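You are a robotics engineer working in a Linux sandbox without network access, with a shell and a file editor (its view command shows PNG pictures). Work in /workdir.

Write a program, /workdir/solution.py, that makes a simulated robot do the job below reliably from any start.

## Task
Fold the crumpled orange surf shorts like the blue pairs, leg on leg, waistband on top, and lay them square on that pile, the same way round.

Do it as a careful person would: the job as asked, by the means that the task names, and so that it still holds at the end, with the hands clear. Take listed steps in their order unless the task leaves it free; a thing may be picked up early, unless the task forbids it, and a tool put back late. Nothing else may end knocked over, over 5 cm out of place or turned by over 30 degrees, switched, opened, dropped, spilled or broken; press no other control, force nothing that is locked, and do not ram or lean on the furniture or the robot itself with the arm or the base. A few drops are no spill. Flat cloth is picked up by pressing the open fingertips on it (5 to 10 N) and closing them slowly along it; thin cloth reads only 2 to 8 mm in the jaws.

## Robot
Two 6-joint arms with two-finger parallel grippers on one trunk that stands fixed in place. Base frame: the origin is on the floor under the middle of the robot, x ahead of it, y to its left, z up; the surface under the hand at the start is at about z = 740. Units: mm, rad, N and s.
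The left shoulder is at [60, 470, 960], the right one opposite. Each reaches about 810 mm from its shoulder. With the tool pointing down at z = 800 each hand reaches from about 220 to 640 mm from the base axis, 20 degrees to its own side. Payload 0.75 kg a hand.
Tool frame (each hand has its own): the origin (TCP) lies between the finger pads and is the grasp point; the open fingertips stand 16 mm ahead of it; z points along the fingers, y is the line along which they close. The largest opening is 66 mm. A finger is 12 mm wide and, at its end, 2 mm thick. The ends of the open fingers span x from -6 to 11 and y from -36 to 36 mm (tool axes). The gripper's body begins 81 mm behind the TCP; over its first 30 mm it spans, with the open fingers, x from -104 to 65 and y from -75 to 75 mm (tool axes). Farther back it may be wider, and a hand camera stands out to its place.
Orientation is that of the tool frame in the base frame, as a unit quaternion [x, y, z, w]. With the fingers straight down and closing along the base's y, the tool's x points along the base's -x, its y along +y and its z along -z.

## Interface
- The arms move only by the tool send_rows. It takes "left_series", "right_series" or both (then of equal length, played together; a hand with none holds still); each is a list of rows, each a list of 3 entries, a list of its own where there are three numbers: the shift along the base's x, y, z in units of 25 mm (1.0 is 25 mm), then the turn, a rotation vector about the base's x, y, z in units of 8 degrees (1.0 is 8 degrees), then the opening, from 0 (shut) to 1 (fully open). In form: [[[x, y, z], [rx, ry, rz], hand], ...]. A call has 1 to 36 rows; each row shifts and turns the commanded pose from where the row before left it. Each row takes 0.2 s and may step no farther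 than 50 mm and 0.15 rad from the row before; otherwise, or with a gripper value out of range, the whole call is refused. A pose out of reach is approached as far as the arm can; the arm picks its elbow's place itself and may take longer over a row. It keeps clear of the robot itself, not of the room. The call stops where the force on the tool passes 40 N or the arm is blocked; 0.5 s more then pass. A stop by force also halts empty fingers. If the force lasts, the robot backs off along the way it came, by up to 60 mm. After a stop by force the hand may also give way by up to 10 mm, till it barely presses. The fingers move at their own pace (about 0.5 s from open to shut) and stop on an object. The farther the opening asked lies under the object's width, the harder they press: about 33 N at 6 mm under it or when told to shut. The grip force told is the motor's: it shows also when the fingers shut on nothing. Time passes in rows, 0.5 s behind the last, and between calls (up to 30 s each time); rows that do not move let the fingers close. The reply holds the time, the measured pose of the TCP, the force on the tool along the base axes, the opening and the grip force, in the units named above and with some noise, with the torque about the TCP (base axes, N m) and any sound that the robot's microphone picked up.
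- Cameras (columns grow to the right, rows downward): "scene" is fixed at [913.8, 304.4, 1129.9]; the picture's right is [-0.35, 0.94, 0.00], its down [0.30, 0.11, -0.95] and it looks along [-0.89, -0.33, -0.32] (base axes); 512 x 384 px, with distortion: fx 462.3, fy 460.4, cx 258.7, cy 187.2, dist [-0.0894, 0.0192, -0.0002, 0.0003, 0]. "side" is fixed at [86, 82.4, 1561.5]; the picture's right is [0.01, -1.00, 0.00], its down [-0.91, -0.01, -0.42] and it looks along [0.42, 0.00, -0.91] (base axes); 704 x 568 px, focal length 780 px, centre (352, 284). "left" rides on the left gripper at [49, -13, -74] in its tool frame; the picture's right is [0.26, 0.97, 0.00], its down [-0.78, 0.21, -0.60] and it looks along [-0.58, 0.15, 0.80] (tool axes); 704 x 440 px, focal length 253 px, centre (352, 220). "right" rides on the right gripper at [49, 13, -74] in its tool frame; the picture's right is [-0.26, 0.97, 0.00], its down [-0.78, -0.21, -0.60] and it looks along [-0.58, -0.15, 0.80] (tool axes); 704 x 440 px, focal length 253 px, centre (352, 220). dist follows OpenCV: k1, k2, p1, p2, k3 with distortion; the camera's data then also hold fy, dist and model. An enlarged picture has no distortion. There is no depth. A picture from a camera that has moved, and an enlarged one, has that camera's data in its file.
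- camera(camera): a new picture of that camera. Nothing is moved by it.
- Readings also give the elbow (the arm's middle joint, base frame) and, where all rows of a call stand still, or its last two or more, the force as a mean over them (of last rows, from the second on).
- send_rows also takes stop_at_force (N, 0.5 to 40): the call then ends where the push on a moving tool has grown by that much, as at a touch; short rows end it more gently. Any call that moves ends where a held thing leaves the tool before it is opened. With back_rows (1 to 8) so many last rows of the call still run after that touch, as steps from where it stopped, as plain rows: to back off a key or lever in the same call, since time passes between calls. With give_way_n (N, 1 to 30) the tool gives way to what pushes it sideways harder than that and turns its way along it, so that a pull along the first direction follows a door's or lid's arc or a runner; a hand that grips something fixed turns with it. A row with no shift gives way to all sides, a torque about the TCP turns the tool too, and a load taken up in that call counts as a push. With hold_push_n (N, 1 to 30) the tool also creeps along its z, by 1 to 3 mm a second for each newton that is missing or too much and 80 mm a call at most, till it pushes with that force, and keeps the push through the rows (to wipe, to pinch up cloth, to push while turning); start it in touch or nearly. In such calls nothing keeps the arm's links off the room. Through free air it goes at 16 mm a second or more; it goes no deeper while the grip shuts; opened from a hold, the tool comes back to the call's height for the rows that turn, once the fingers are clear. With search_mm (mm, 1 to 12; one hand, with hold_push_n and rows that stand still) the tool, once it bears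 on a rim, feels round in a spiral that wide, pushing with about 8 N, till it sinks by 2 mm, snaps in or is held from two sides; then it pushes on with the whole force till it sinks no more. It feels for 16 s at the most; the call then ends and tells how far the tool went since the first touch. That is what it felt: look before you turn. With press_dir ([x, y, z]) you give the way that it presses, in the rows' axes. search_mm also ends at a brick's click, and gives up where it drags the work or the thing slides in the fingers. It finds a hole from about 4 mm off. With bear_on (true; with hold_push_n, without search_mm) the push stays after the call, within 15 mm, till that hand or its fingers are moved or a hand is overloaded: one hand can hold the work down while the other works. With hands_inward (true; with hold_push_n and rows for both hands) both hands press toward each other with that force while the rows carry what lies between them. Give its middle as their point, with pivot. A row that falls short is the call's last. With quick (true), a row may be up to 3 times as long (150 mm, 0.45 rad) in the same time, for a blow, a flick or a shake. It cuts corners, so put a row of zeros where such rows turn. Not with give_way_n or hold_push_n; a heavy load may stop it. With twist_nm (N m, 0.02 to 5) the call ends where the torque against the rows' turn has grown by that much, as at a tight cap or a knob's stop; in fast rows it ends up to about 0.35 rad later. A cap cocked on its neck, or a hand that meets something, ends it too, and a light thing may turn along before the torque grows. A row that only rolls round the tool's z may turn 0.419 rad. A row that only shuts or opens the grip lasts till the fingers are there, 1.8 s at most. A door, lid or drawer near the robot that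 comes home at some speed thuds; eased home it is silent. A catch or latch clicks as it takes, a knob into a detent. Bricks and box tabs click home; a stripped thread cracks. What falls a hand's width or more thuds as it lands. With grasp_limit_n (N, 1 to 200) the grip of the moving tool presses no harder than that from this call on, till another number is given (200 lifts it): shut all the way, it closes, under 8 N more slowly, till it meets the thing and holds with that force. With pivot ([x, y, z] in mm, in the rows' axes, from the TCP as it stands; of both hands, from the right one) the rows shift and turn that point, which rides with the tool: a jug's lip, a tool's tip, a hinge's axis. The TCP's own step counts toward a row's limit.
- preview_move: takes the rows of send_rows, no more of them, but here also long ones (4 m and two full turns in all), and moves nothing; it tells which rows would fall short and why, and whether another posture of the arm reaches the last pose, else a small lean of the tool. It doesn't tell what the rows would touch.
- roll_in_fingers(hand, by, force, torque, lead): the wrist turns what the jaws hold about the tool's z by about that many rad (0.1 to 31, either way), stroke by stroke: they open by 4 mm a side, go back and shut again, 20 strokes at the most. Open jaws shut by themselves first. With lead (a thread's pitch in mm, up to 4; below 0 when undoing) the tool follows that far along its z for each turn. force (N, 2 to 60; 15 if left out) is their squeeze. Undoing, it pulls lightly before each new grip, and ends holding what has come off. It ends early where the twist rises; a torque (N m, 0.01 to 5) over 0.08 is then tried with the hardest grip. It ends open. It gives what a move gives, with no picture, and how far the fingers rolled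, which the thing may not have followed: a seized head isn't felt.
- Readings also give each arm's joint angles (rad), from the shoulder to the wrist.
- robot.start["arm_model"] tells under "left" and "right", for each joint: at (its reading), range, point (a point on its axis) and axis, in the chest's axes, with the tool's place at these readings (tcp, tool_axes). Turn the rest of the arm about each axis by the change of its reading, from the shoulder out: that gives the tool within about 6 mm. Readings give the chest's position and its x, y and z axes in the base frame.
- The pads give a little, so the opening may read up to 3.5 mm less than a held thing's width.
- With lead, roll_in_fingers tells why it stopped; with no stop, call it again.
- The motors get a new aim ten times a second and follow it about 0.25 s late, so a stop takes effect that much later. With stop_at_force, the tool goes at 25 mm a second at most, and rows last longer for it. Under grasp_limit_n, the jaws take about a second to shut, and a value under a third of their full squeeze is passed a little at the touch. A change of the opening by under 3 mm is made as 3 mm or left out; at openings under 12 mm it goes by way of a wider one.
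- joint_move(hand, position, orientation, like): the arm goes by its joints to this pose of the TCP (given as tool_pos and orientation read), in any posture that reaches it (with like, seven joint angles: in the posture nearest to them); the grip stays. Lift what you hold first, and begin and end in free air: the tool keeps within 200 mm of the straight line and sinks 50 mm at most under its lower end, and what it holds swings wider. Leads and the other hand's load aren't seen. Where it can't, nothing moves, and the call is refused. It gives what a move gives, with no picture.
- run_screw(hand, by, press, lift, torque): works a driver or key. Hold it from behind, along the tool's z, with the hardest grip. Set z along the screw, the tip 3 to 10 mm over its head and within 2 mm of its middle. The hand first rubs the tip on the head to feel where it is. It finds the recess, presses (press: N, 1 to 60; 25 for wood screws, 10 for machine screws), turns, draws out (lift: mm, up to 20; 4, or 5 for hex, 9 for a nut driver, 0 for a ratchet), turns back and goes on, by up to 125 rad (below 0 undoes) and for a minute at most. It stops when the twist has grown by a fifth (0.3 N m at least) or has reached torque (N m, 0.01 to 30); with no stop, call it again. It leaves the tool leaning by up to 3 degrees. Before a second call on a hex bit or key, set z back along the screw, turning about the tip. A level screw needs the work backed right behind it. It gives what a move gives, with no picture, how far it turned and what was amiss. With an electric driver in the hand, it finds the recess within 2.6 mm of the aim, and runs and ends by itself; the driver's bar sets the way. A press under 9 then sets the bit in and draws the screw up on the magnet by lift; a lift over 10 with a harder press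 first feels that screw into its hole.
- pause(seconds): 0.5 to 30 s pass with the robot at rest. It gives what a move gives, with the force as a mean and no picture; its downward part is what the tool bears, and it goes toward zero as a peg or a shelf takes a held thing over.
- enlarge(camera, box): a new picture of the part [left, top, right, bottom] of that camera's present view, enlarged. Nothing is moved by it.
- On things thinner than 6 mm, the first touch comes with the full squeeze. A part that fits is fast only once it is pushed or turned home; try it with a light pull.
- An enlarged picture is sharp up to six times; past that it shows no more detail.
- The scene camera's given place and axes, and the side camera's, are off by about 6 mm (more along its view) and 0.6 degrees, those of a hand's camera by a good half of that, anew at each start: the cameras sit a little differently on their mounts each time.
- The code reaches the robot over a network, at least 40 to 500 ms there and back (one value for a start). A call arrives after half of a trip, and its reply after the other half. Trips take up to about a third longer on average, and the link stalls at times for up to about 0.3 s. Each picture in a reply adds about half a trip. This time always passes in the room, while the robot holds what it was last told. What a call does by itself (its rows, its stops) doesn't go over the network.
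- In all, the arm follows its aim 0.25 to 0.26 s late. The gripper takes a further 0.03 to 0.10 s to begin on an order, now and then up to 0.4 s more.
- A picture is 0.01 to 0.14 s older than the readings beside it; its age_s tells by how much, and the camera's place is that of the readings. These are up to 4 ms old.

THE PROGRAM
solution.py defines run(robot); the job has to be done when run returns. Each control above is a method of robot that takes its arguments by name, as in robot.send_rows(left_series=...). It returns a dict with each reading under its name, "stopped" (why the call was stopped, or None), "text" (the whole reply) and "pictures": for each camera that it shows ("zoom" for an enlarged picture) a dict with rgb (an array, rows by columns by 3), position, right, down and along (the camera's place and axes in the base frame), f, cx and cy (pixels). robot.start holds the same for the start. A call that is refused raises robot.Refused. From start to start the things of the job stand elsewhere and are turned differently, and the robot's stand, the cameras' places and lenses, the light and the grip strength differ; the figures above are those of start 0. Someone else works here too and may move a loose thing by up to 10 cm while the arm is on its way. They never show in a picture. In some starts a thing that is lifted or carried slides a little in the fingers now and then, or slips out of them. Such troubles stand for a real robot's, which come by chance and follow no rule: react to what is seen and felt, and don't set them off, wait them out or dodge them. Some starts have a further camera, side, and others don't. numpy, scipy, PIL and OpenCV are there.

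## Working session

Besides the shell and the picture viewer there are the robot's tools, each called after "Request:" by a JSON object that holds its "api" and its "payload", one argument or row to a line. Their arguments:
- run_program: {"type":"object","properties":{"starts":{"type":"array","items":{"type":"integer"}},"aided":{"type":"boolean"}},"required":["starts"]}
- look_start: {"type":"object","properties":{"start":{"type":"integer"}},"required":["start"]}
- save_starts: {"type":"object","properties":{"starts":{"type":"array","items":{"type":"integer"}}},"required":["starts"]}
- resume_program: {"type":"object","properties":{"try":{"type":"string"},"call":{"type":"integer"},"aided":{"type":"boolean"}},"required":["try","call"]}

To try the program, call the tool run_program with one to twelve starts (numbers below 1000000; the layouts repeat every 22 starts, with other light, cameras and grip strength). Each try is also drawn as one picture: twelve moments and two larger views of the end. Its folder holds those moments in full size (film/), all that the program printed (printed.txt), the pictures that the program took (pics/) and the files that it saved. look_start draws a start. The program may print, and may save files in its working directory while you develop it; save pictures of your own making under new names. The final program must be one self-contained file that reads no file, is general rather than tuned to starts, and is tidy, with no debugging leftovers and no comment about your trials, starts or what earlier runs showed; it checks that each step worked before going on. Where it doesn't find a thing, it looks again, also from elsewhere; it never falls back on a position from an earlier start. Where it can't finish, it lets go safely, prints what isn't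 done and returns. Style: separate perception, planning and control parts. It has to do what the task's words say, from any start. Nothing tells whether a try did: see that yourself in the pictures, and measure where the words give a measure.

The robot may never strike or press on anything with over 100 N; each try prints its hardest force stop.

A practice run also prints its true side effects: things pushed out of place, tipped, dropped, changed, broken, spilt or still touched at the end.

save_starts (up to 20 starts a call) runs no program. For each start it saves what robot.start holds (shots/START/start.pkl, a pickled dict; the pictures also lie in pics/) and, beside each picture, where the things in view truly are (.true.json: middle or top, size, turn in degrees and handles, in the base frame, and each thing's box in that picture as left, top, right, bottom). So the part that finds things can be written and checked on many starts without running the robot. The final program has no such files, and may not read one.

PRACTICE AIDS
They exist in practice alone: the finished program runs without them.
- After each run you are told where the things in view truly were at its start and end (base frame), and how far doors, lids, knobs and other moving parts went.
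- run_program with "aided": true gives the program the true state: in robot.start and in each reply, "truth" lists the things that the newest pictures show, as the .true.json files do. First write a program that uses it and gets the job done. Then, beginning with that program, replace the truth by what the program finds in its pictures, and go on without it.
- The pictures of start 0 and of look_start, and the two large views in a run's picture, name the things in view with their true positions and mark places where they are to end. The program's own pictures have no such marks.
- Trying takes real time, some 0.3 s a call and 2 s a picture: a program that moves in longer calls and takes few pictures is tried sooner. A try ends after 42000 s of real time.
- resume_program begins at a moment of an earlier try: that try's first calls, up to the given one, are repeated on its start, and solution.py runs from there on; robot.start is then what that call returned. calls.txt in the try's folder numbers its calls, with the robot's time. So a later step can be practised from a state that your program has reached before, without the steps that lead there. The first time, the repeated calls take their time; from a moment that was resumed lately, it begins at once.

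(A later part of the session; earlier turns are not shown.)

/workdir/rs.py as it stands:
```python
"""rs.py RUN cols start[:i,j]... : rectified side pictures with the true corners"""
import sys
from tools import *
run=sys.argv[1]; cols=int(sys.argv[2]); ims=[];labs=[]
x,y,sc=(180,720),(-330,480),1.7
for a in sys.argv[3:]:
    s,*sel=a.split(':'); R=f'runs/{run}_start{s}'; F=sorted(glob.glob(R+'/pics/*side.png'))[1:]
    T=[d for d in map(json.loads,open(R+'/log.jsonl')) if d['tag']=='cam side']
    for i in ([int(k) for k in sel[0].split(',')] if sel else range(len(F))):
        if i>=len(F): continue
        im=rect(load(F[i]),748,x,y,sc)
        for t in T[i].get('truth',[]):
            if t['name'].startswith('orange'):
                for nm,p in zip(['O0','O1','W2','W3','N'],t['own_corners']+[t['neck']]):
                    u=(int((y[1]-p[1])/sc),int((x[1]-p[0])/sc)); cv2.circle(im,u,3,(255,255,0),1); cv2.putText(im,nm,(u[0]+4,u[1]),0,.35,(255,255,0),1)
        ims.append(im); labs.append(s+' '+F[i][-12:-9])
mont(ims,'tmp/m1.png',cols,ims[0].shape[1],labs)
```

```bash
cd /workdir && cat exp/lib2.py && cat exp/e5.py
```

```text
import numpy as np, cv2, time, json, re
from collections import namedtuple
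from scipy.spatial.transform import Rotation as Rot
np.set_printoptions(suppress=True,precision=1,linewidth=200)
DOWN=np.diag([-1.,1,-1]); TIP=16; WR=199.7+TIP; TABLE=740
SH={'left':np.array([60,470,960.]),'right':np.array([60,-470,960.])}
L,Rr='left','right'
def rz(d): return Rot.from_euler('z',d,degrees=True).as_matrix()
def hd(d): return np.array([np.cos(np.radians(d)),np.sin(np.radians(d)),0])
def ang(v): return float(np.degrees(np.arctan2(v[1],v[0])))
def wrap(a,c=0): return (a-c+180)%360-180+c
def P(xy,z): return np.array([xy[0],xy[1],z],float)
def U(v): v=np.asarray(v,float); return v/np.linalg.norm(v)
def pose(p,yaw,lean=0,side=0,g=np.nan):
    """fingertip place, yaw, lean away from the shoulder, lean across, opening"""
    return np.array([*p,yaw,lean,side,g],float)
def tiltm(h,q):
    b=ang(q[:3]-SH[h]); return Rot.from_rotvec(np.radians(q[4]*hd(b-90)+q[5]*hd(b))).as_matrix()
def rot(h,q): return tiltm(h,q)@rz(q[3])@DOWN
def stretch(h,p,lean,side):
    """how far the arm is stretched (605 is its end), shoulder stop included"""
    d=p-SH[h]; t=np.radians(np.hypot(lean,side)); k=np.radians(1)*np.sinc(t/np.pi)*WR
    r=np.hypot(np.hypot(d[0],d[1])-k*lean,k*side); z=d[2]+WR*np.cos(t)
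    return np.maximum(np.hypot(r,z),np.where(z<60,np.hypot(r-302.3,z-46.8)+296,0))
def wrist(h,q): return stretch(h,q[:3],q[4],q[5])
def within(h,q,reach=580):
    if wrist(h,q)<=reach: return q
    q=q.copy(); l=np.arange(q[4],125,.25); w=stretch(h,q[:3],l,q[5])
    q[4]=l[np.argmax(w<=max(reach,w.min()+2))]; return q
def level(h,p,yaw,reach=584,turn=True,least=0):
    """closing axis level; the yaw gives way where the reach asks for it"""
    b=ang(np.asarray(p)-SH[h]); k=wrap(2*(yaw-b))/2
    for dy in np.linspace(0,k,12):
        y=yaw-dy; c,s=np.cos(np.radians(y-b)),np.sin(np.radians(y-b)); sg=1 if c>0 else -1
        for lean in range(least,53,2):
            q=pose(p,y,sg*lean*c,sg*lean*s)
            if wrist(h,q)<=reach: return q
    return q
def joints(h,p,R):
    w=np.asarray(p)-199.7*R[:,2]-SH[h]; psi=np.arctan2(w[1],w[0]); r=np.hypot(w[0],w[1]); d=min(np.linalg.norm(w),605.8)
    el=np.arctan2(w[2],r)-np.arccos((d*d+300**2-305.9**2)/(2*d*300))
    f=np.array([np.cos(psi)*np.cos(el),np.sin(psi)*np.cos(el),np.sin(el)]); y=np.array([-np.sin(psi),np.cos(psi),0]); u=np.cross(f,y)
    z=R[:,2]; q5=np.arccos(np.clip(f@z,-1,1)); q4=np.arctan2(z@y,-z@u)
    if abs(q4)>2.6: q4-=np.pi*np.sign(q4); q5=-q5
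    a=np.cos(q4)*y+np.sin(q4)*u
    q6=np.arctan2(-np.cross(a,R[:,1])@z,a@R[:,1])
    return np.linalg.norm(w),np.degrees([q4,q5,q6])
class Bot:
    def __init__(s,robot):
        s.r=robot; s.last=robot.start; s.q={}; s.f=open('log.jsonl','w'); s.tr=None; s.blue=None; s.quiet=True
        for h in SH: s.sync(h,1.0 if s.last[h+'_opening']>30 else 0.0)
        s.log('start',s.last)
    def sync(s,h,g):
        R=Rot.from_quat(s.last[h+'_orientation']).as_matrix(); z=R[:,2]; p=np.array(s.last[h+'_tool_pos'])+TIP*z
        b=ang(p-SH[h]); t=np.degrees(np.arccos(np.clip(-z[2],-1,1)))*hd(ang(z)); q=pose(p,0,t@hd(b),t@hd(b+90),g)
        q[3]=wrap(ang(-(tiltm(h,q).T@R)[:,0]),b); s.q[h]=q
    def tip(s,h): return np.array(s.last[h+'_tool_pos'])+TIP*Rot.from_quat(s.last[h+'_orientation']).as_matrix()[:,2]
    def log(s,tag,r):
        t=[x for x in r.get('truth',[]) if x['name'].startswith('orange')]
        if t: s.tr=t[0]
        t=[x for x in r.get('truth',[]) if 'blue' in x['name'] and x['centre'][2]>758]
        if t: s.blue=t[0]
        d={k:v for k,v in r.items() if k not in('pictures','text','arm_model')}; d['tag']=tag; d['wall']=time.time(); d['aim']=dict(s.q)
        s.f.write(json.dumps(d,default=lambda o:o.tolist())+'\n'); s.f.flush()
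    def cam(s,*cs):
        for c in cs: r=s.r.camera(camera=c); s.log('cam '+c,r)
        return r['pictures'][c]
    def plan(s,segs,reach,m=1):
        hands=sorted({h for _,T in segs for h in T}) or [L]; cur={h:s.q[h] for h in hands}; out=[]
        for k,(n,T) in enumerate(segs):
            end={h:np.where(np.isnan(T[h]),cur[h],T[h]) if h in T else cur[h] for h in hands}
            end={h:within(h,q,reach) if h in T else q for h,q in end.items()}
            rr={h:max(reach,wrist(h,cur[h])+.01) for h in hands}
            n=max(n,*[int(np.ceil(np.linalg.norm(end[h][:3]-cur[h][:3])/48/m)) for h in hands],*[int(np.ceil(abs(end[h][3]-cur[h][3])/8.3/m)) for h in hands])
            while True:
                st=[cur]+[{h:within(h,cur[h]+(end[h]-cur[h])*i/n,rr[h]) for h in hands} for i in range(1,n+1)]
                w=max(max(np.linalg.norm(a)/49.5,np.linalg.norm(c)/.149) for i in range(n) for h in hands for a,c in [s.step(h,st[i][h],st[i+1][h])])
                if w<=m: break
                n=max(n+1,int(n*w/m))
            out+=[(k,x) for x in st[1:]]; cur=st[-1]
        return out
    def step(s,h,a,b):
        A,B=rot(h,a),rot(h,b); return b[:3]-a[:3]-TIP*(B[:,2]-A[:,2]),Rot.from_matrix(B@A.T).as_rotvec()
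    def path(s,segs,tag='',tries=2,reach=585,**kw):
        steps=s.plan(segs,reach,2 if kw.get('quick') else 1); hands=list(steps[0][1])
        for h in hands:
            J=[joints(h,st[h][:3]-TIP*rot(h,st[h])[:,2],rot(h,st[h])) for _,st in steps]; q=np.array([j[1] for j in J]); w=max(wrist(h,st[h]) for _,st in steps)
            if w>598 or np.abs(np.diff(q[:,0],prepend=q[0,0])).max()>(45 if kw.get('quick') else 25) or q[:,1].max()>120 or np.abs(q[:,2]).max()>168: print('  PLAN',tag,h,'reach %.0f'%w,'q4',q[:,0].min().round(),q[:,0].max().round(),'q5',q[:,1].min().round(),q[:,1].max().round(),'q6',q[:,2].min().round(),q[:,2].max().round())
        for k in range(0,len(steps),36):
            rows={h:[] for h in hands}
            for _,st in steps[k:k+36]:
                for h in hands:
                    a,c=s.step(h,s.q[h],st[h]); rows[h].append([(a/25).tolist(),(np.degrees(c)/8).tolist(),float(np.clip(st[h][6],0,1))]); s.q[h]=st[h]
            t0=s.last['time']
            s.last=s.r.send_rows(**{h+'_series':v for h,v in rows.items()},**kw); s.log(tag,s.last)
            odd=[f'{a}: {b}' for a,b in s.last.items() if a.startswith('stopped in') or 'out of reach' in a]
            if odd or not s.quiet: print(f"!{tag} t={s.last['time']}",*[o[:5]+o[o.find('('):][:60] for o in odd],end='; ')
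            if odd or s.last['stopped']:
                m=re.search(r'row (\d+)',' '.join(odd)+str(s.last['stopped'])); i=min(k+int(m.group(1))-1,len(steps)-1) if m else k
                for h in hands: s.sync(h,steps[i][1][h][6])
                j=steps[i][0]; benign='left the tool' in str(s.last['stopped'])
                if not benign: j+=1
                if tries and j<len(segs) and (benign or not s.last['stopped']): return s.path(segs[j:],tag+'+',tries-1,reach,**kw)
                return False
        return True
    def pinch(s,T,tag='pinch',z=732,above=845,shut=4,op=1,look=False):
        """T: hand -> (xy, yaw[, z])"""
        Q={h:level(h,P(t[0],t[2] if len(t)>2 else z),t[1]) for h,t in T.items()}
        at=lambda dz,g=op:{h:np.r_[q[:2],q[2]+dz,q[3:6],g] for h,q in Q.items()}
        up={h:np.r_[q[:3]+[0,0,40]-rot(h,q)[:,2]*(above-q[2]-40),q[3:6],op] for h,q in Q.items()}
        a=[(1,up),(2,at(40))]
        if look: s.path(a,tag+'0',reach=594); s.cam(*T); a=[]
        s.path(a+[(2,at(12)),(2,at(0))]+[(1,at(2*(i%2==0),op*(1-(i+1)/shut))) for i in range(shut)]+[(1,at(2*(shut%2==0),0)),(1,at(6,0))],tag,reach=594)
        print(tag,s.last['time'],[s.last[h+'_opening'] for h in T],end='; ')
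    def rel(s,h,d,g=np.nan): return np.r_[s.q[h][:3]+d,s.q[h][3:6],g]
    def release(s,hands,tag='rel',then=None,op=.5):
        up=lambda dz:{h:s.rel(h,[0,0,dz]-rot(h,s.q[h])[:,2]*dz*.5,op) for h in hands}
        s.path([(1,up(2)),(2,up(8)),(2,up(60))]+([(1,then)] if then else []),tag,reach=594)
def heap_frame(t):
    a=np.array(t['own_corners'])[:,:2].tolist()+[t['neck'][:2]]
    b=[[492,92],[467,214],[479,158],[531,136],[446,265]]
    a=np.array(a)@[1,1j]; b=np.array(b)@[1,1j]
    r=((a-a.mean())*np.conj(b-b.mean())).sum(); r/=abs(r)
    def f(x,y):
        z=(x+1j*y-b.mean())*r+a.mean(); return np.array([z.real,z.imag])
    return f,np.degrees(np.angle(r))
def T2(b):
    c=np.array(b.tr['own_corners'],float); return c[0],c[1],c[2],c[3],np.array(b.tr['neck'],float)
def two(mid,phi,d,yl,yr,tilt=0,ml=0,mr=0):
    """hands d apart on heading phi (right->left); yaws are given for phi=90"""
    v=hd(phi)*np.cos(np.radians(tilt))+[0,0,np.sin(np.radians(tilt))]; m=np.array(mid,float)
    return {L:pose(m+v*d/2,yl+phi-90,ml),Rr:pose(m-v*d/2,yr+phi-90,mr)}
def aimed(h,p,t,yaw):
    d=np.array(t,float)-p; b=ang(np.array(p)-SH[h]); v=np.degrees(np.arctan2(np.hypot(*d[:2]),-d[2]))*hd(ang(d)); return pose(p,yaw,v@hd(b),v@hd(b+90),1)
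LOOK={L:aimed(L,[320,400,1200],[340,170,740],-8),Rr:aimed(Rr,[360,-230,1200],[520,0,740],8)}
def proj(p,X):
    d=X-np.array(p['position']); z=d@np.array(p['along']); return np.stack([p['cx']+p['f']*(d@np.array(p['right']))/z,p['cy']+p['f']*(d@np.array(p['down']))/z],-1)
GX,GY=np.meshgrid(np.arange(200,900,2.),np.arange(-400,600,2.),indexing='ij')
def outline(pic):
    uv=proj(pic,np.stack([GX,GY,GX*0+750],-1)).astype(np.float32)
    im=cv2.GaussianBlur(cv2.remap(np.asarray(pic['rgb']),uv[...,0]-.5,uv[...,1]-.5,cv2.INTER_LINEAR),(3,3),0).astype(float)
    m=(im[...,1]<.56*im[...,0])&(im[...,0]>50)&(GX>258)
    m=cv2.morphologyEx(m.astype(np.uint8),cv2.MORPH_OPEN,np.ones((3,3),np.uint8))
    c=max(cv2.findContours(m,cv2.RETR_EXTERNAL,cv2.CHAIN_APPROX_NONE)[0],key=cv2.contourArea)[:,0].astype(float)
    c=np.stack([200+2*c[:,1],-400+2*c[:,0]],1)
    if (c[:,0]*np.roll(c[:,1],-1)-c[:,1]*np.roll(c[:,0],-1)).sum()<0: c=c[::-1]
    s=np.r_[0,np.cumsum(np.linalg.norm(np.diff(c,axis=0),axis=1))]; t=np.arange(0,s[-1],2.)
    return np.stack([np.interp(t,s,c[:,0]),np.interp(t,s,c[:,1])],1)
def corner(c,near,out,rad=65):
    """silhouette corner near a point that points roughly along out; gives place and outward bisector"""
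    a=np.roll(c,18,0)-c; b=np.roll(c,-18,0)-c; ab=np.arctan2(b[:,0]*a[:,1]-b[:,1]*a[:,0],(a*b).sum(1))%(2*np.pi)
    bis=np.degrees(np.arctan2(b[:,1],b[:,0])+ab/2)+180; d=np.linalg.norm(c-near[:2],axis=1)
    sc=np.degrees(np.pi-ab)-.5*d-.25*np.abs(wrap(bis-out)); sc[d>rad]=-999; i=np.argmax(sc)
    if sc[i]<5: print('nocorner',near,end='; '); return P(near,0)+hd(out)*14,out
    return P(c[i],0),wrap(bis[i],out)
def look(b,hands,op=.6):
    b.release(hands,op=op); b.path([(1,LOOK),(1,{})],'look',quick=True); b.cam(L,Rr); b.out=outline(b.cam('side'))
def grab(b,T,op,z=730,hold=0):
    Q={h:level(h,P(t[0],z),t[1],reach=590) for h,t in T.items()}
    if np.linalg.norm(b.q[Rr][:3]-Q[Rr][:3])>150:
        b.path([(1,{h:np.r_[q[:2],900,q[3:6],1] for h,q in Q.items()}),(1,{})],'go',quick=True,reach=596)
    at=lambda dz,g=op:{h:np.r_[q[:2],q[2]+dz,q[3:6],g] for h,q in Q.items()}
    b.path([(2,at(55))],'hover',reach=596); b.cam(*T)
    shut=[(1,at(2*(i%2==0),op*(1-(i+1)/4))) for i in range(4)]+[(1,at(2,0))]
    if hold:
        b.path([(2,at(14)),(1,at(8))],'down',reach=599); b.path([(1,at(8,op))]*2+[(1,at(8+(i%2)*1.5,op*(1-(i+1)/5))) for i in range(5)],'shut',reach=599,hold_push_n=hold)
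        for h in T: b.sync(h,0)
    else: b.path([(2,at(12)),(2,at(0))]+shut+[(1,at(6,0))],'shut',reach=599)
    print('grab',b.last['time'],[b.last[h+'_opening'] for h in T],end='; ')
def up(b,dz=110): return (4,{h:b.rel(h,[0,0,dz]) for h in SH})
def r1(b,f,a):
    grab(b,{L:(f(440,248),a-12),Rr:(f(312,88),a+45)},1,732); t=lambda x,z,y=100:two([x,y,z],90,390,-10,85)
    b.path([up(b),(1,t(580,1160)),(3,t(680,1090)),(3,t(630,990)),(7,t(390,815)),(4,t(320,756))],'lay'); look(b,[L,Rr])
def edge_pt(c,bis,sign,depth,op,along=20):
    """jaws' middle and the held point for a pinch across the seam next to a corner; sign +1 where the seam runs clockwise of the bisector"""
    n=hd(bis-45*sign); e=hd(bis+45*sign); held=c-n*depth-e*along
    return held+n*op*33,held,ang(n)
def take(b,W,O,side,depth,op,hold=0,along=20):
    """side +1: the seam faces away from the robot"""
    w,hw,nw=edge_pt(*W,side,depth,op,along); o,ho,no=edge_pt(*O,-side,depth,op,along)
    grab(b,{L:(w,wrap(nw-90*side,-90)),Rr:(o,wrap(no+90*side,90))},op,hold=hold); return hw,ho
def seam(b,tilt,diag,depth,op):
    O0,O1,W2,W3,N=T2(b); W=corner(b.out,W3,45); O=corner(b.out,O0,-45)
    hw,ho=take(b,W,O,1,depth,op); d=min(np.linalg.norm(hw-ho),445); print('d',round(d),end='; ')
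    t=lambda x,z,s,k=0,p=90:two([x,110-diag*s,z],p,d,-90,90,tilt=k)
    b.path([up(b),(1,t(450,1270,.8,tilt)),(4,t(590,1260,1,tilt))],'up'); b.cam('scene')
    b.path([(3,t(560,1170,.8,tilt*.7)),(4,t(470,1075,.4,tilt*.2)),(4,t(380,990,0))],'drag'); b.cam('side',L,Rr)
    b.path([(4,t(290,880,0)),(4,t(295,758,0))],'drop'); look(b,[L,Rr]); return d
def four(b):
    O0,O1,W2,W3,N=T2(b)
    return corner(b.out,W3,135),corner(b.out,O0,-135),corner(b.out,W2,45),corner(b.out,O1,-20,75)
def over(b,Wa,Oa,Wb,Ob,depth,op):
    hw,ho=take(b,Wa,Oa,-1,depth,op); _,tw,nw=edge_pt(*Wb,1,depth,op); _,to,no=edge_pt(*Ob,-1,depth,op)
    def at(s,z): return {L:pose(P(hw+(tw-hw)*s,z-20),-90+nw*min(s,1)),Rr:pose(P(ho+(to-ho)*s,z),90+no*min(s,1)*.5)}
    b.path([(3,at(0,860)),(3,at(.3,960)),(4,at(.7,910)),(3,at(1,810)),(3,{L:pose(P(tw,752),-90+nw),Rr:pose(P(to,752),90+no*.5)})],'over',reach=596)
A=55; E,V=hd(A),hd(A-90); N0=np.array([320,205,0])+E*255
def pairs(b,depth,op,hold,comb,pd):
    Wa,Oa,Wb,Ob=four(b); print('four',*[c[0][:2] for c in (Wa,Oa,Wb,Ob)],end='; ')
    over(b,Wa,Oa,Wb,Ob,depth,op); b.release([L,Rr],op=.6); b.cam('side')
    take(b,Wb,Ob,1,pd,1,hold,26); d=440
    w=N0-E*26+V*(172-pd); o=N0-E*444+V*(297-pd); m=(w+o)/2; phi=ang(w-o)
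    t=lambda s,z:two(P(m-hd(phi-90)*s,z),phi,d,-90,90)
    b.path([up(b),(5,t(150,1060)),(4,t(comb,1070)),(2,{})],'up'); b.cam('scene','side')
    b.path([(3,t(comb-30,980)),(6,t(70,805)),(3,t(15,775)),(2,t(0,754))],'lay'); look(b,[L,Rr])
def ladder(b,depth,op):
    Wa,Oa,Wb,Ob=four(b); print('four',*[c[0][:2] for c in (Wa,Oa,Wb,Ob)],end='; ')
    take(b,Wb,Ob,1,depth,op); n=np.array([440,370,0]); e,v=hd(68),hd(-22)
    w=n-e*20+v*(172-depth); o=n-e*450+v*(297-depth); phi=ang(w-o); t=lambda s,z:two(P((w+o)/2-hd(phi-90)*s,z),phi,np.linalg.norm(w-o),-90,90)
    b.path([up(b,90),(5,t(130,930)),(4,t(30,800)),(3,t(0,754))],'flat'); look(b,[L,Rr])
    Wa,Oa,Wb,Ob=four(b); over(b,Wa,Oa,Wb,Ob,depth,op); look(b,[L,Rr])
def frame(b):
    O0,O1,W2,W3,N=T2(b); a=wrap(ang((O0+O1)/2-N)+180-33,60); e,v=hd(a),hd(a-90); c=P(b.out.T,0) if 0 else np.c_[b.out,b.out[:,0]*0]
    top=np.percentile(c@e,93); k=top-262; s=c[np.abs(c@e-k)<6]@v
    return e*k+v*s.min(),e*k+v*s.max(),a
def place(b,mode,hold=0,depth=30):
    C,H,a=frame(b); e,v=hd(a),hd(a-90); print('fold',C,H,round(a),end='; ')
    grab(b,{L:(C+v*(depth-26),a),Rr:(H-v*(depth-26),a)},.8,hold=hold); d=min(np.linalg.norm(C-H),275)-2*depth+8; yr=b.q[Rr][3]-a
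    c=np.array(b.blue['centre'])+[-139+8,158-depth+5,0]
    if mode=='table': c=np.array([330,c[1]+370,0])
    rad=min(np.linalg.norm((c-SH[L])[:2]),768); a0=ang(c-SH[L]); need=max(0,a0+90-6-max(0,750-rad)*.25) if mode!='table' else 0
    def at(s,z,psi):
        p=SH[L]+hd(a0)*rad+hd(need+np.degrees(s/768/2)*(need>0))*s
        return two(P(p-hd(psi+90)*d/2,z),psi+90,d,0,yr,ml=30)
    h0=need+10*(need>0); H_={'const':(h0,h0,h0,h0),'turn':(h0+5,h0,h0*.5,h0*.2),'shear':(0,0,0,0),'table':(0,0,0,0)}[mode]; m=(C+H)/2; z0=-40*(mode=='table')
    b.path([(5,two(P(m+e*20,890),a+90,d,0,yr)),(4,two(P(m+e*30,1070),a+90,d,0,yr)),(1,at(300,1085+z0,H_[0])),(3,{})],'carry',reach=596); b.cam('scene','side')
    b.path([(3,at(265,1010+z0,H_[1])),(5,at(140,900+z0,H_[2])),(5,at(30,822+z0,H_[3])),(2,at(0,803+z0,H_[3])),(3,at(0,803+z0,0))],'lay',reach=598)
    if mode=='table':
        look(b,[L,Rr]); c=np.c_[b.out,b.out[:,0]*0]; x=np.percentile(c[:,0],5)+120; y=c[np.abs(c[:,0]-x)<6][:,1].min(); ymax=np.percentile(c[:,1],92)
        grab(b,{Rr:([x,y+22,0],0)},1); q=np.array(b.blue['centre'])+[-139+120,158-(ymax-y-55),0]
        b.path([(3,{Rr:pose([x,y+30,815],0)}),(3,{Rr:pose([q[0],y-50,835],0)}),(12,{Rr:pose(P(q,820)+[0,50,0],0)}),(4,{Rr:pose(P(q,785),0)})],'slide')
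    b.release([Rr] if mode=='table' else [L,Rr],op=.6)
    b.path([(1,{L:LOOK[L],Rr:aimed(Rr,[290,b.blue['centre'][1],1170],np.array(b.blue['centre'])-[70,0,0],0)}),(1,{})],'look',quick=True); b.cam('side','scene',Rr)
    print('END',b.last['time'])
def run(robot):
    b=Bot(robot); f,a=heap_frame(b.tr); k=variant(robot); print('variant',k,end='; ')
    b.path([(1,LOOK),(1,{})],'look',quick=True); b.cam(L,Rr)
    if b.blue is None: b.cam('scene')
    b.blue=b.blue or {'centre':[436,-410,764]}
    depth,op=[(26,.7),(40,.9)][k%2]
    r1(b,f,a); seam(b,[0,8,-6][k%3],[230,120][k//2%2],depth,op)
    if k<9: pairs(b,depth,op,[0,0,0,10][k%4],[300,360][k//3%2],[45,36][k//4%2])
    else: ladder(b,depth,op)
    place(b,['turn','const','table','shear'][k%4],[0,0,10][k%3])
```

```bash
cd /workdir && python rs.py 009 4 0:0,2,3,5 17:0,2,3,5 14:0,2,3,5 && cp tmp/m1.png tmp/a1.png && python rs.py 009 4 3:0,2,3,5 7:0,2,3,5 12:0,2,3,5 && cp tmp/m1.png tmp/a2.png; ls runs/009_start7/pics runs/009_start16/pics
```

```text
runs/009_start16/pics:
000_left.json
000_left.png
000_right.json
000_right.png
000_scene.json
000_scene.png
000_side.json
000_side.png
002_left.json
002_left.png
003_right.json
003_right.png
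007_left.json
007_left.png
008_right.json
008_right.png
014_left.json
014_left.png
015_right.json
015_right.png
016_side.json
016_side.png
020_left.json
020_left.png
021_right.json
021_right.png
025_scene.json
025_scene.png
027_side.json
027_side.png
028_left.json
028_left.png
029_right.json
029_right.png
034_left.json
034_left.png
035_right.json
035_right.png
036_side.json
036_side.png
040_left.json
040_left.png
041_right.json
041_right.png
047_left.json
047_left.png
048_right.json
048_right.png
049_side.json
049_side.png
053_left.json
053_left.png
054_right.json
054_right.png
060_left.json
060_left.png
061_right.json
061_right.png
062_side.json
062_side.png
066_left.json
066_left.png
067_right.json
067_right.png
071_scene.json
071_scene.png
072_side.json
072_side.png
077_side.json
077_side.png
078_scene.json
078_scene.png
079_right.json
079_right.png

runs/009_start7/pics:
000_left.json
000_left.png
000_right.json
000_right.png
000_scene.json
000_scene.png
000_side.json
000_side.png
002_left.json
002_left.png
003_right.json
003_right.png
007_left.json
007_left.png
008_right.json
008_right.png
014_left.json
014_left.png
015_right.json
015_right.png
016_side.json
016_side.png
020_left.json
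020_left.png
021_right.json
021_right.png
025_scene.json
025_scene.png
027_side.json
027_side.png
028_left.json
028_left.png
029_right.json
029_right.png
034_left.json
034_left.png
035_right.json
035_right.png
036_side.json
036_side.png
040_left.json
040_left.png
041_right.json
041_right.png
046_side.json
046_side.png
048_left.json
048_left.png
049_right.json
049_right.png
053_scene.json
053_scene.png
054_side.json
054_side.png
059_left.json
059_left.png
060_right.json
060_right.png
061_side.json
061_side.png
065_left.json
065_left.png
066_right.json
066_right.png
070_scene.json
070_scene.png
071_side.json
071_side.png
076_side.json
076_side.png
077_scene.json
077_scene.png
078_right.json
078_right.png
```

View /workdir/tmp/a1.png

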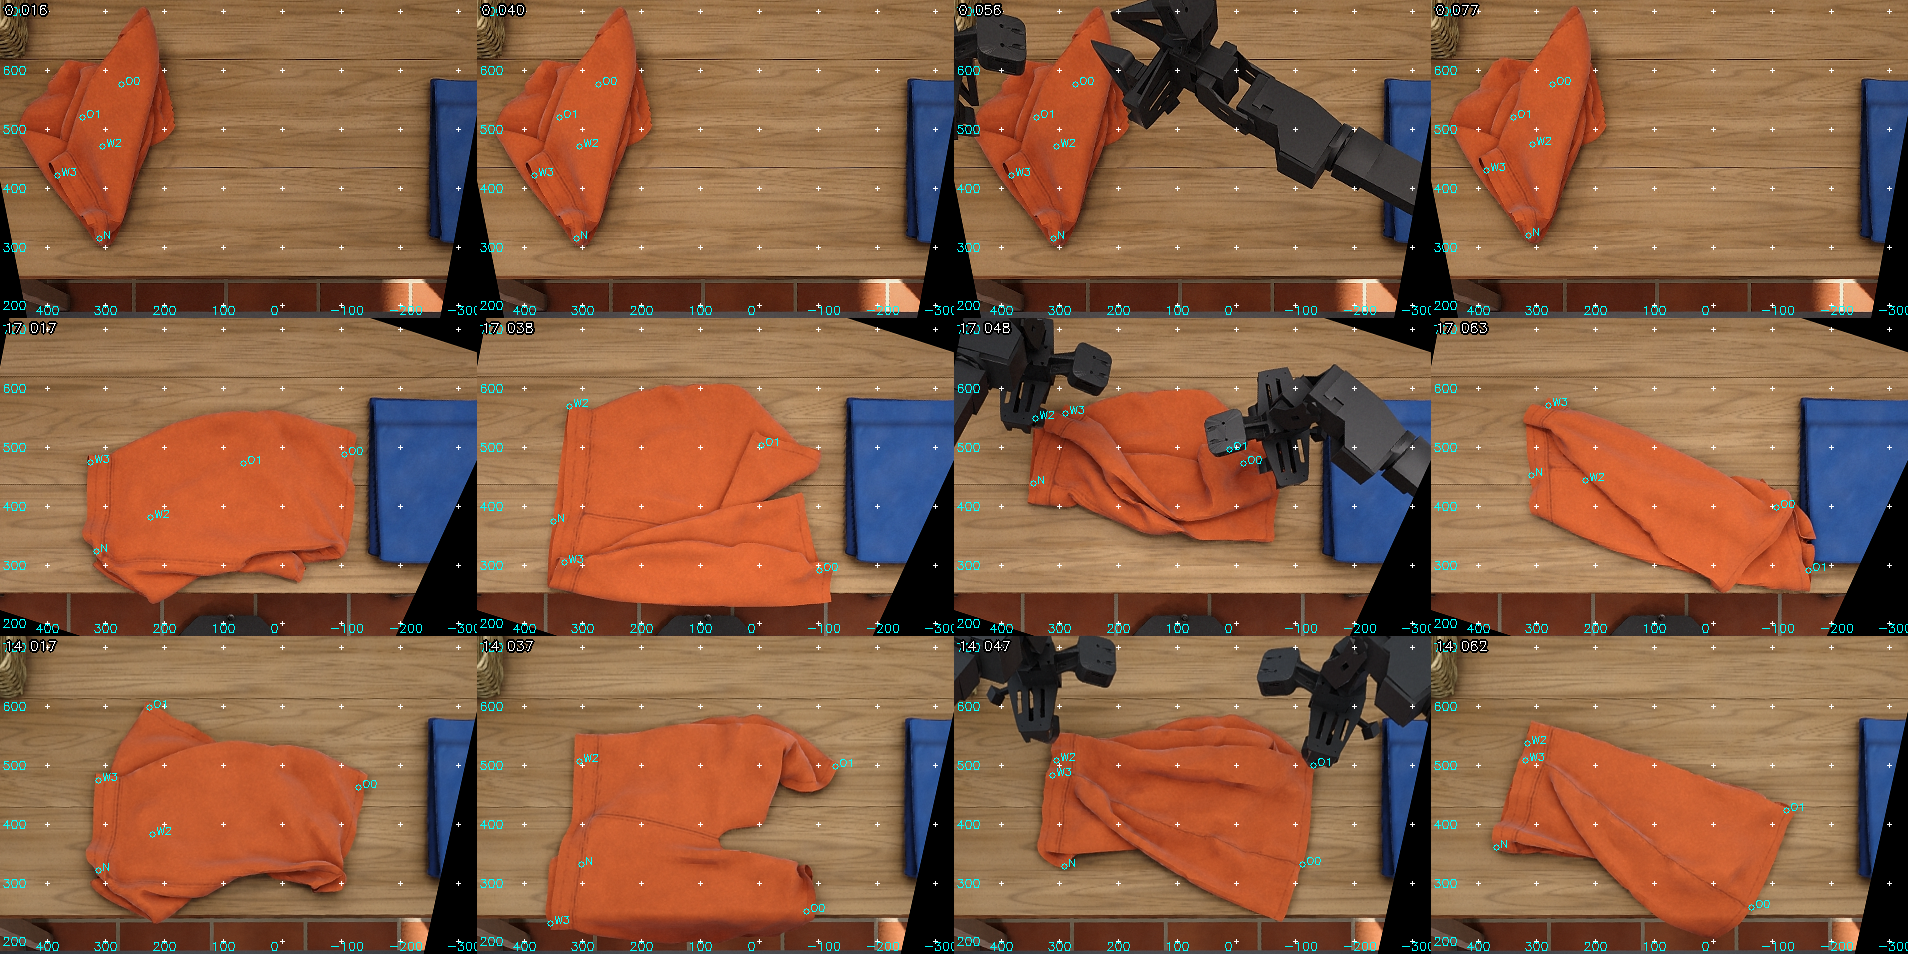

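View /workdir/tmp/a2.png

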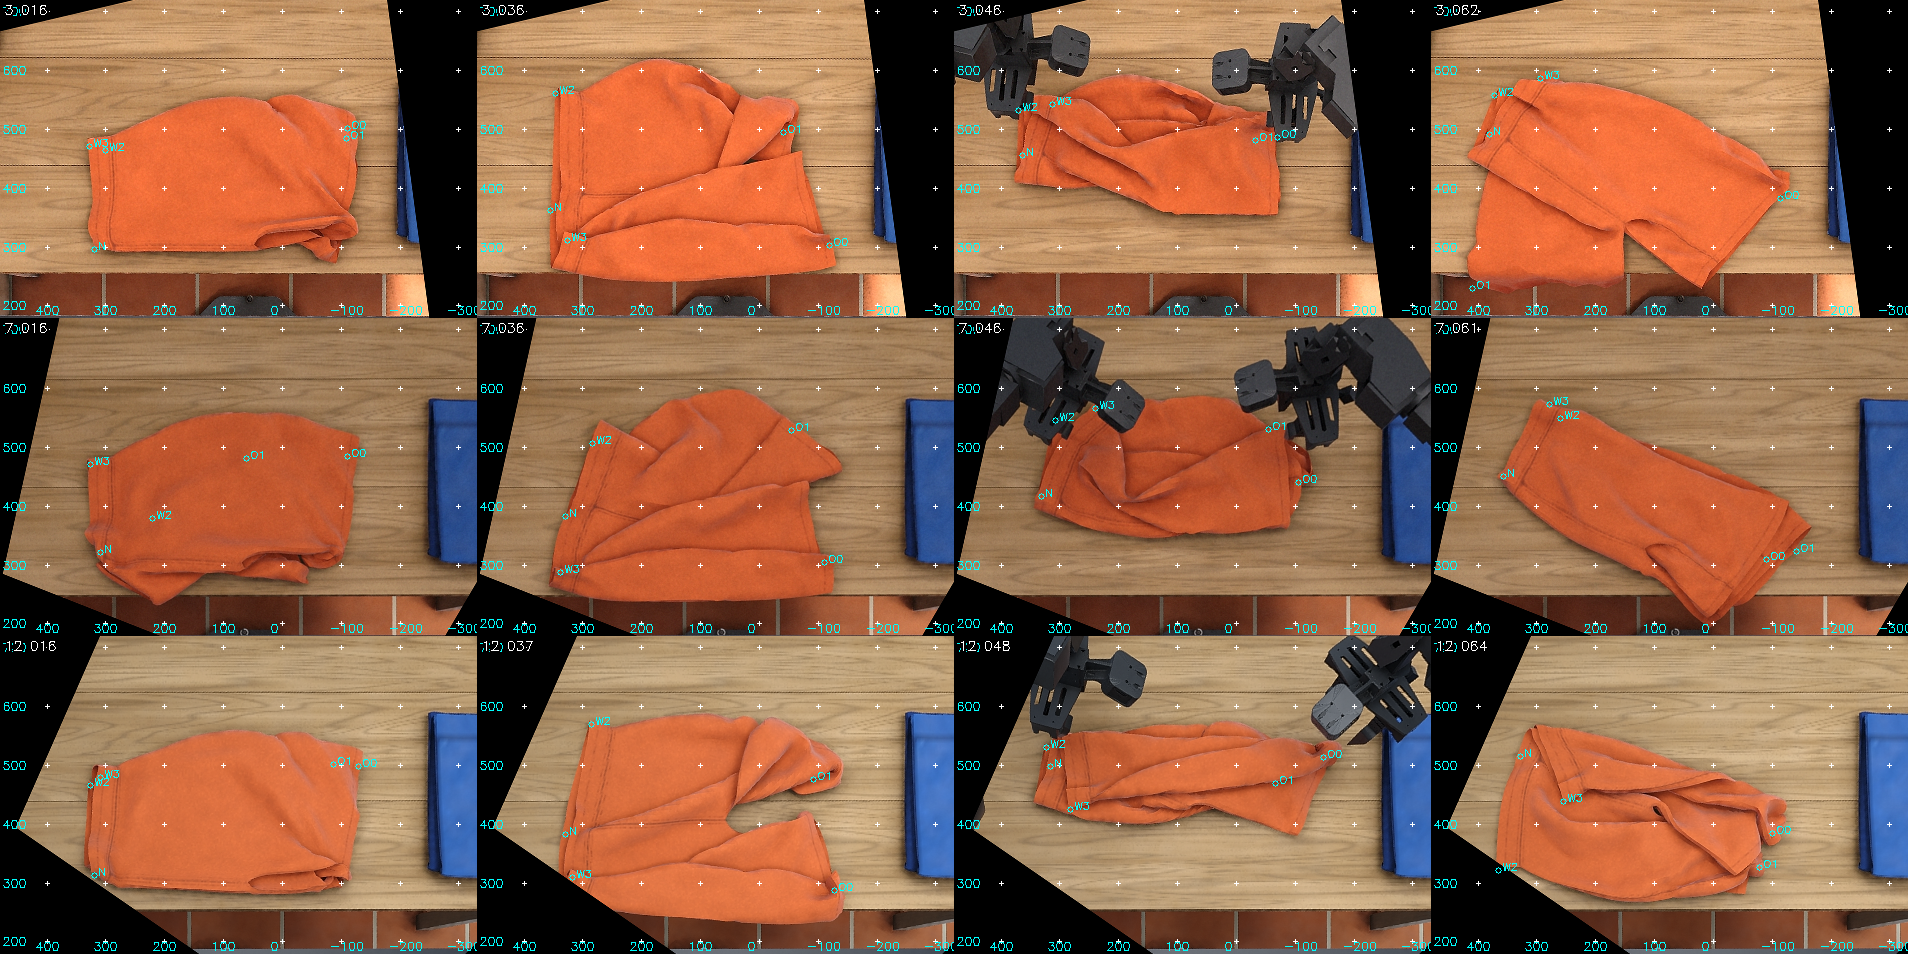

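```bash
cd /workdir && python rs.py 009 4 21:0,2,3,5 15:0,2,3,5 13:0,1,2 && cp tmp/m1.png tmp/a1.png && python rs.py 009 4 16:0,2,3,4 19:0,2,3,4 11:0,2,3,4 && cp tmp/m1.png tmp/a2.png
```

```text
(no output)
```

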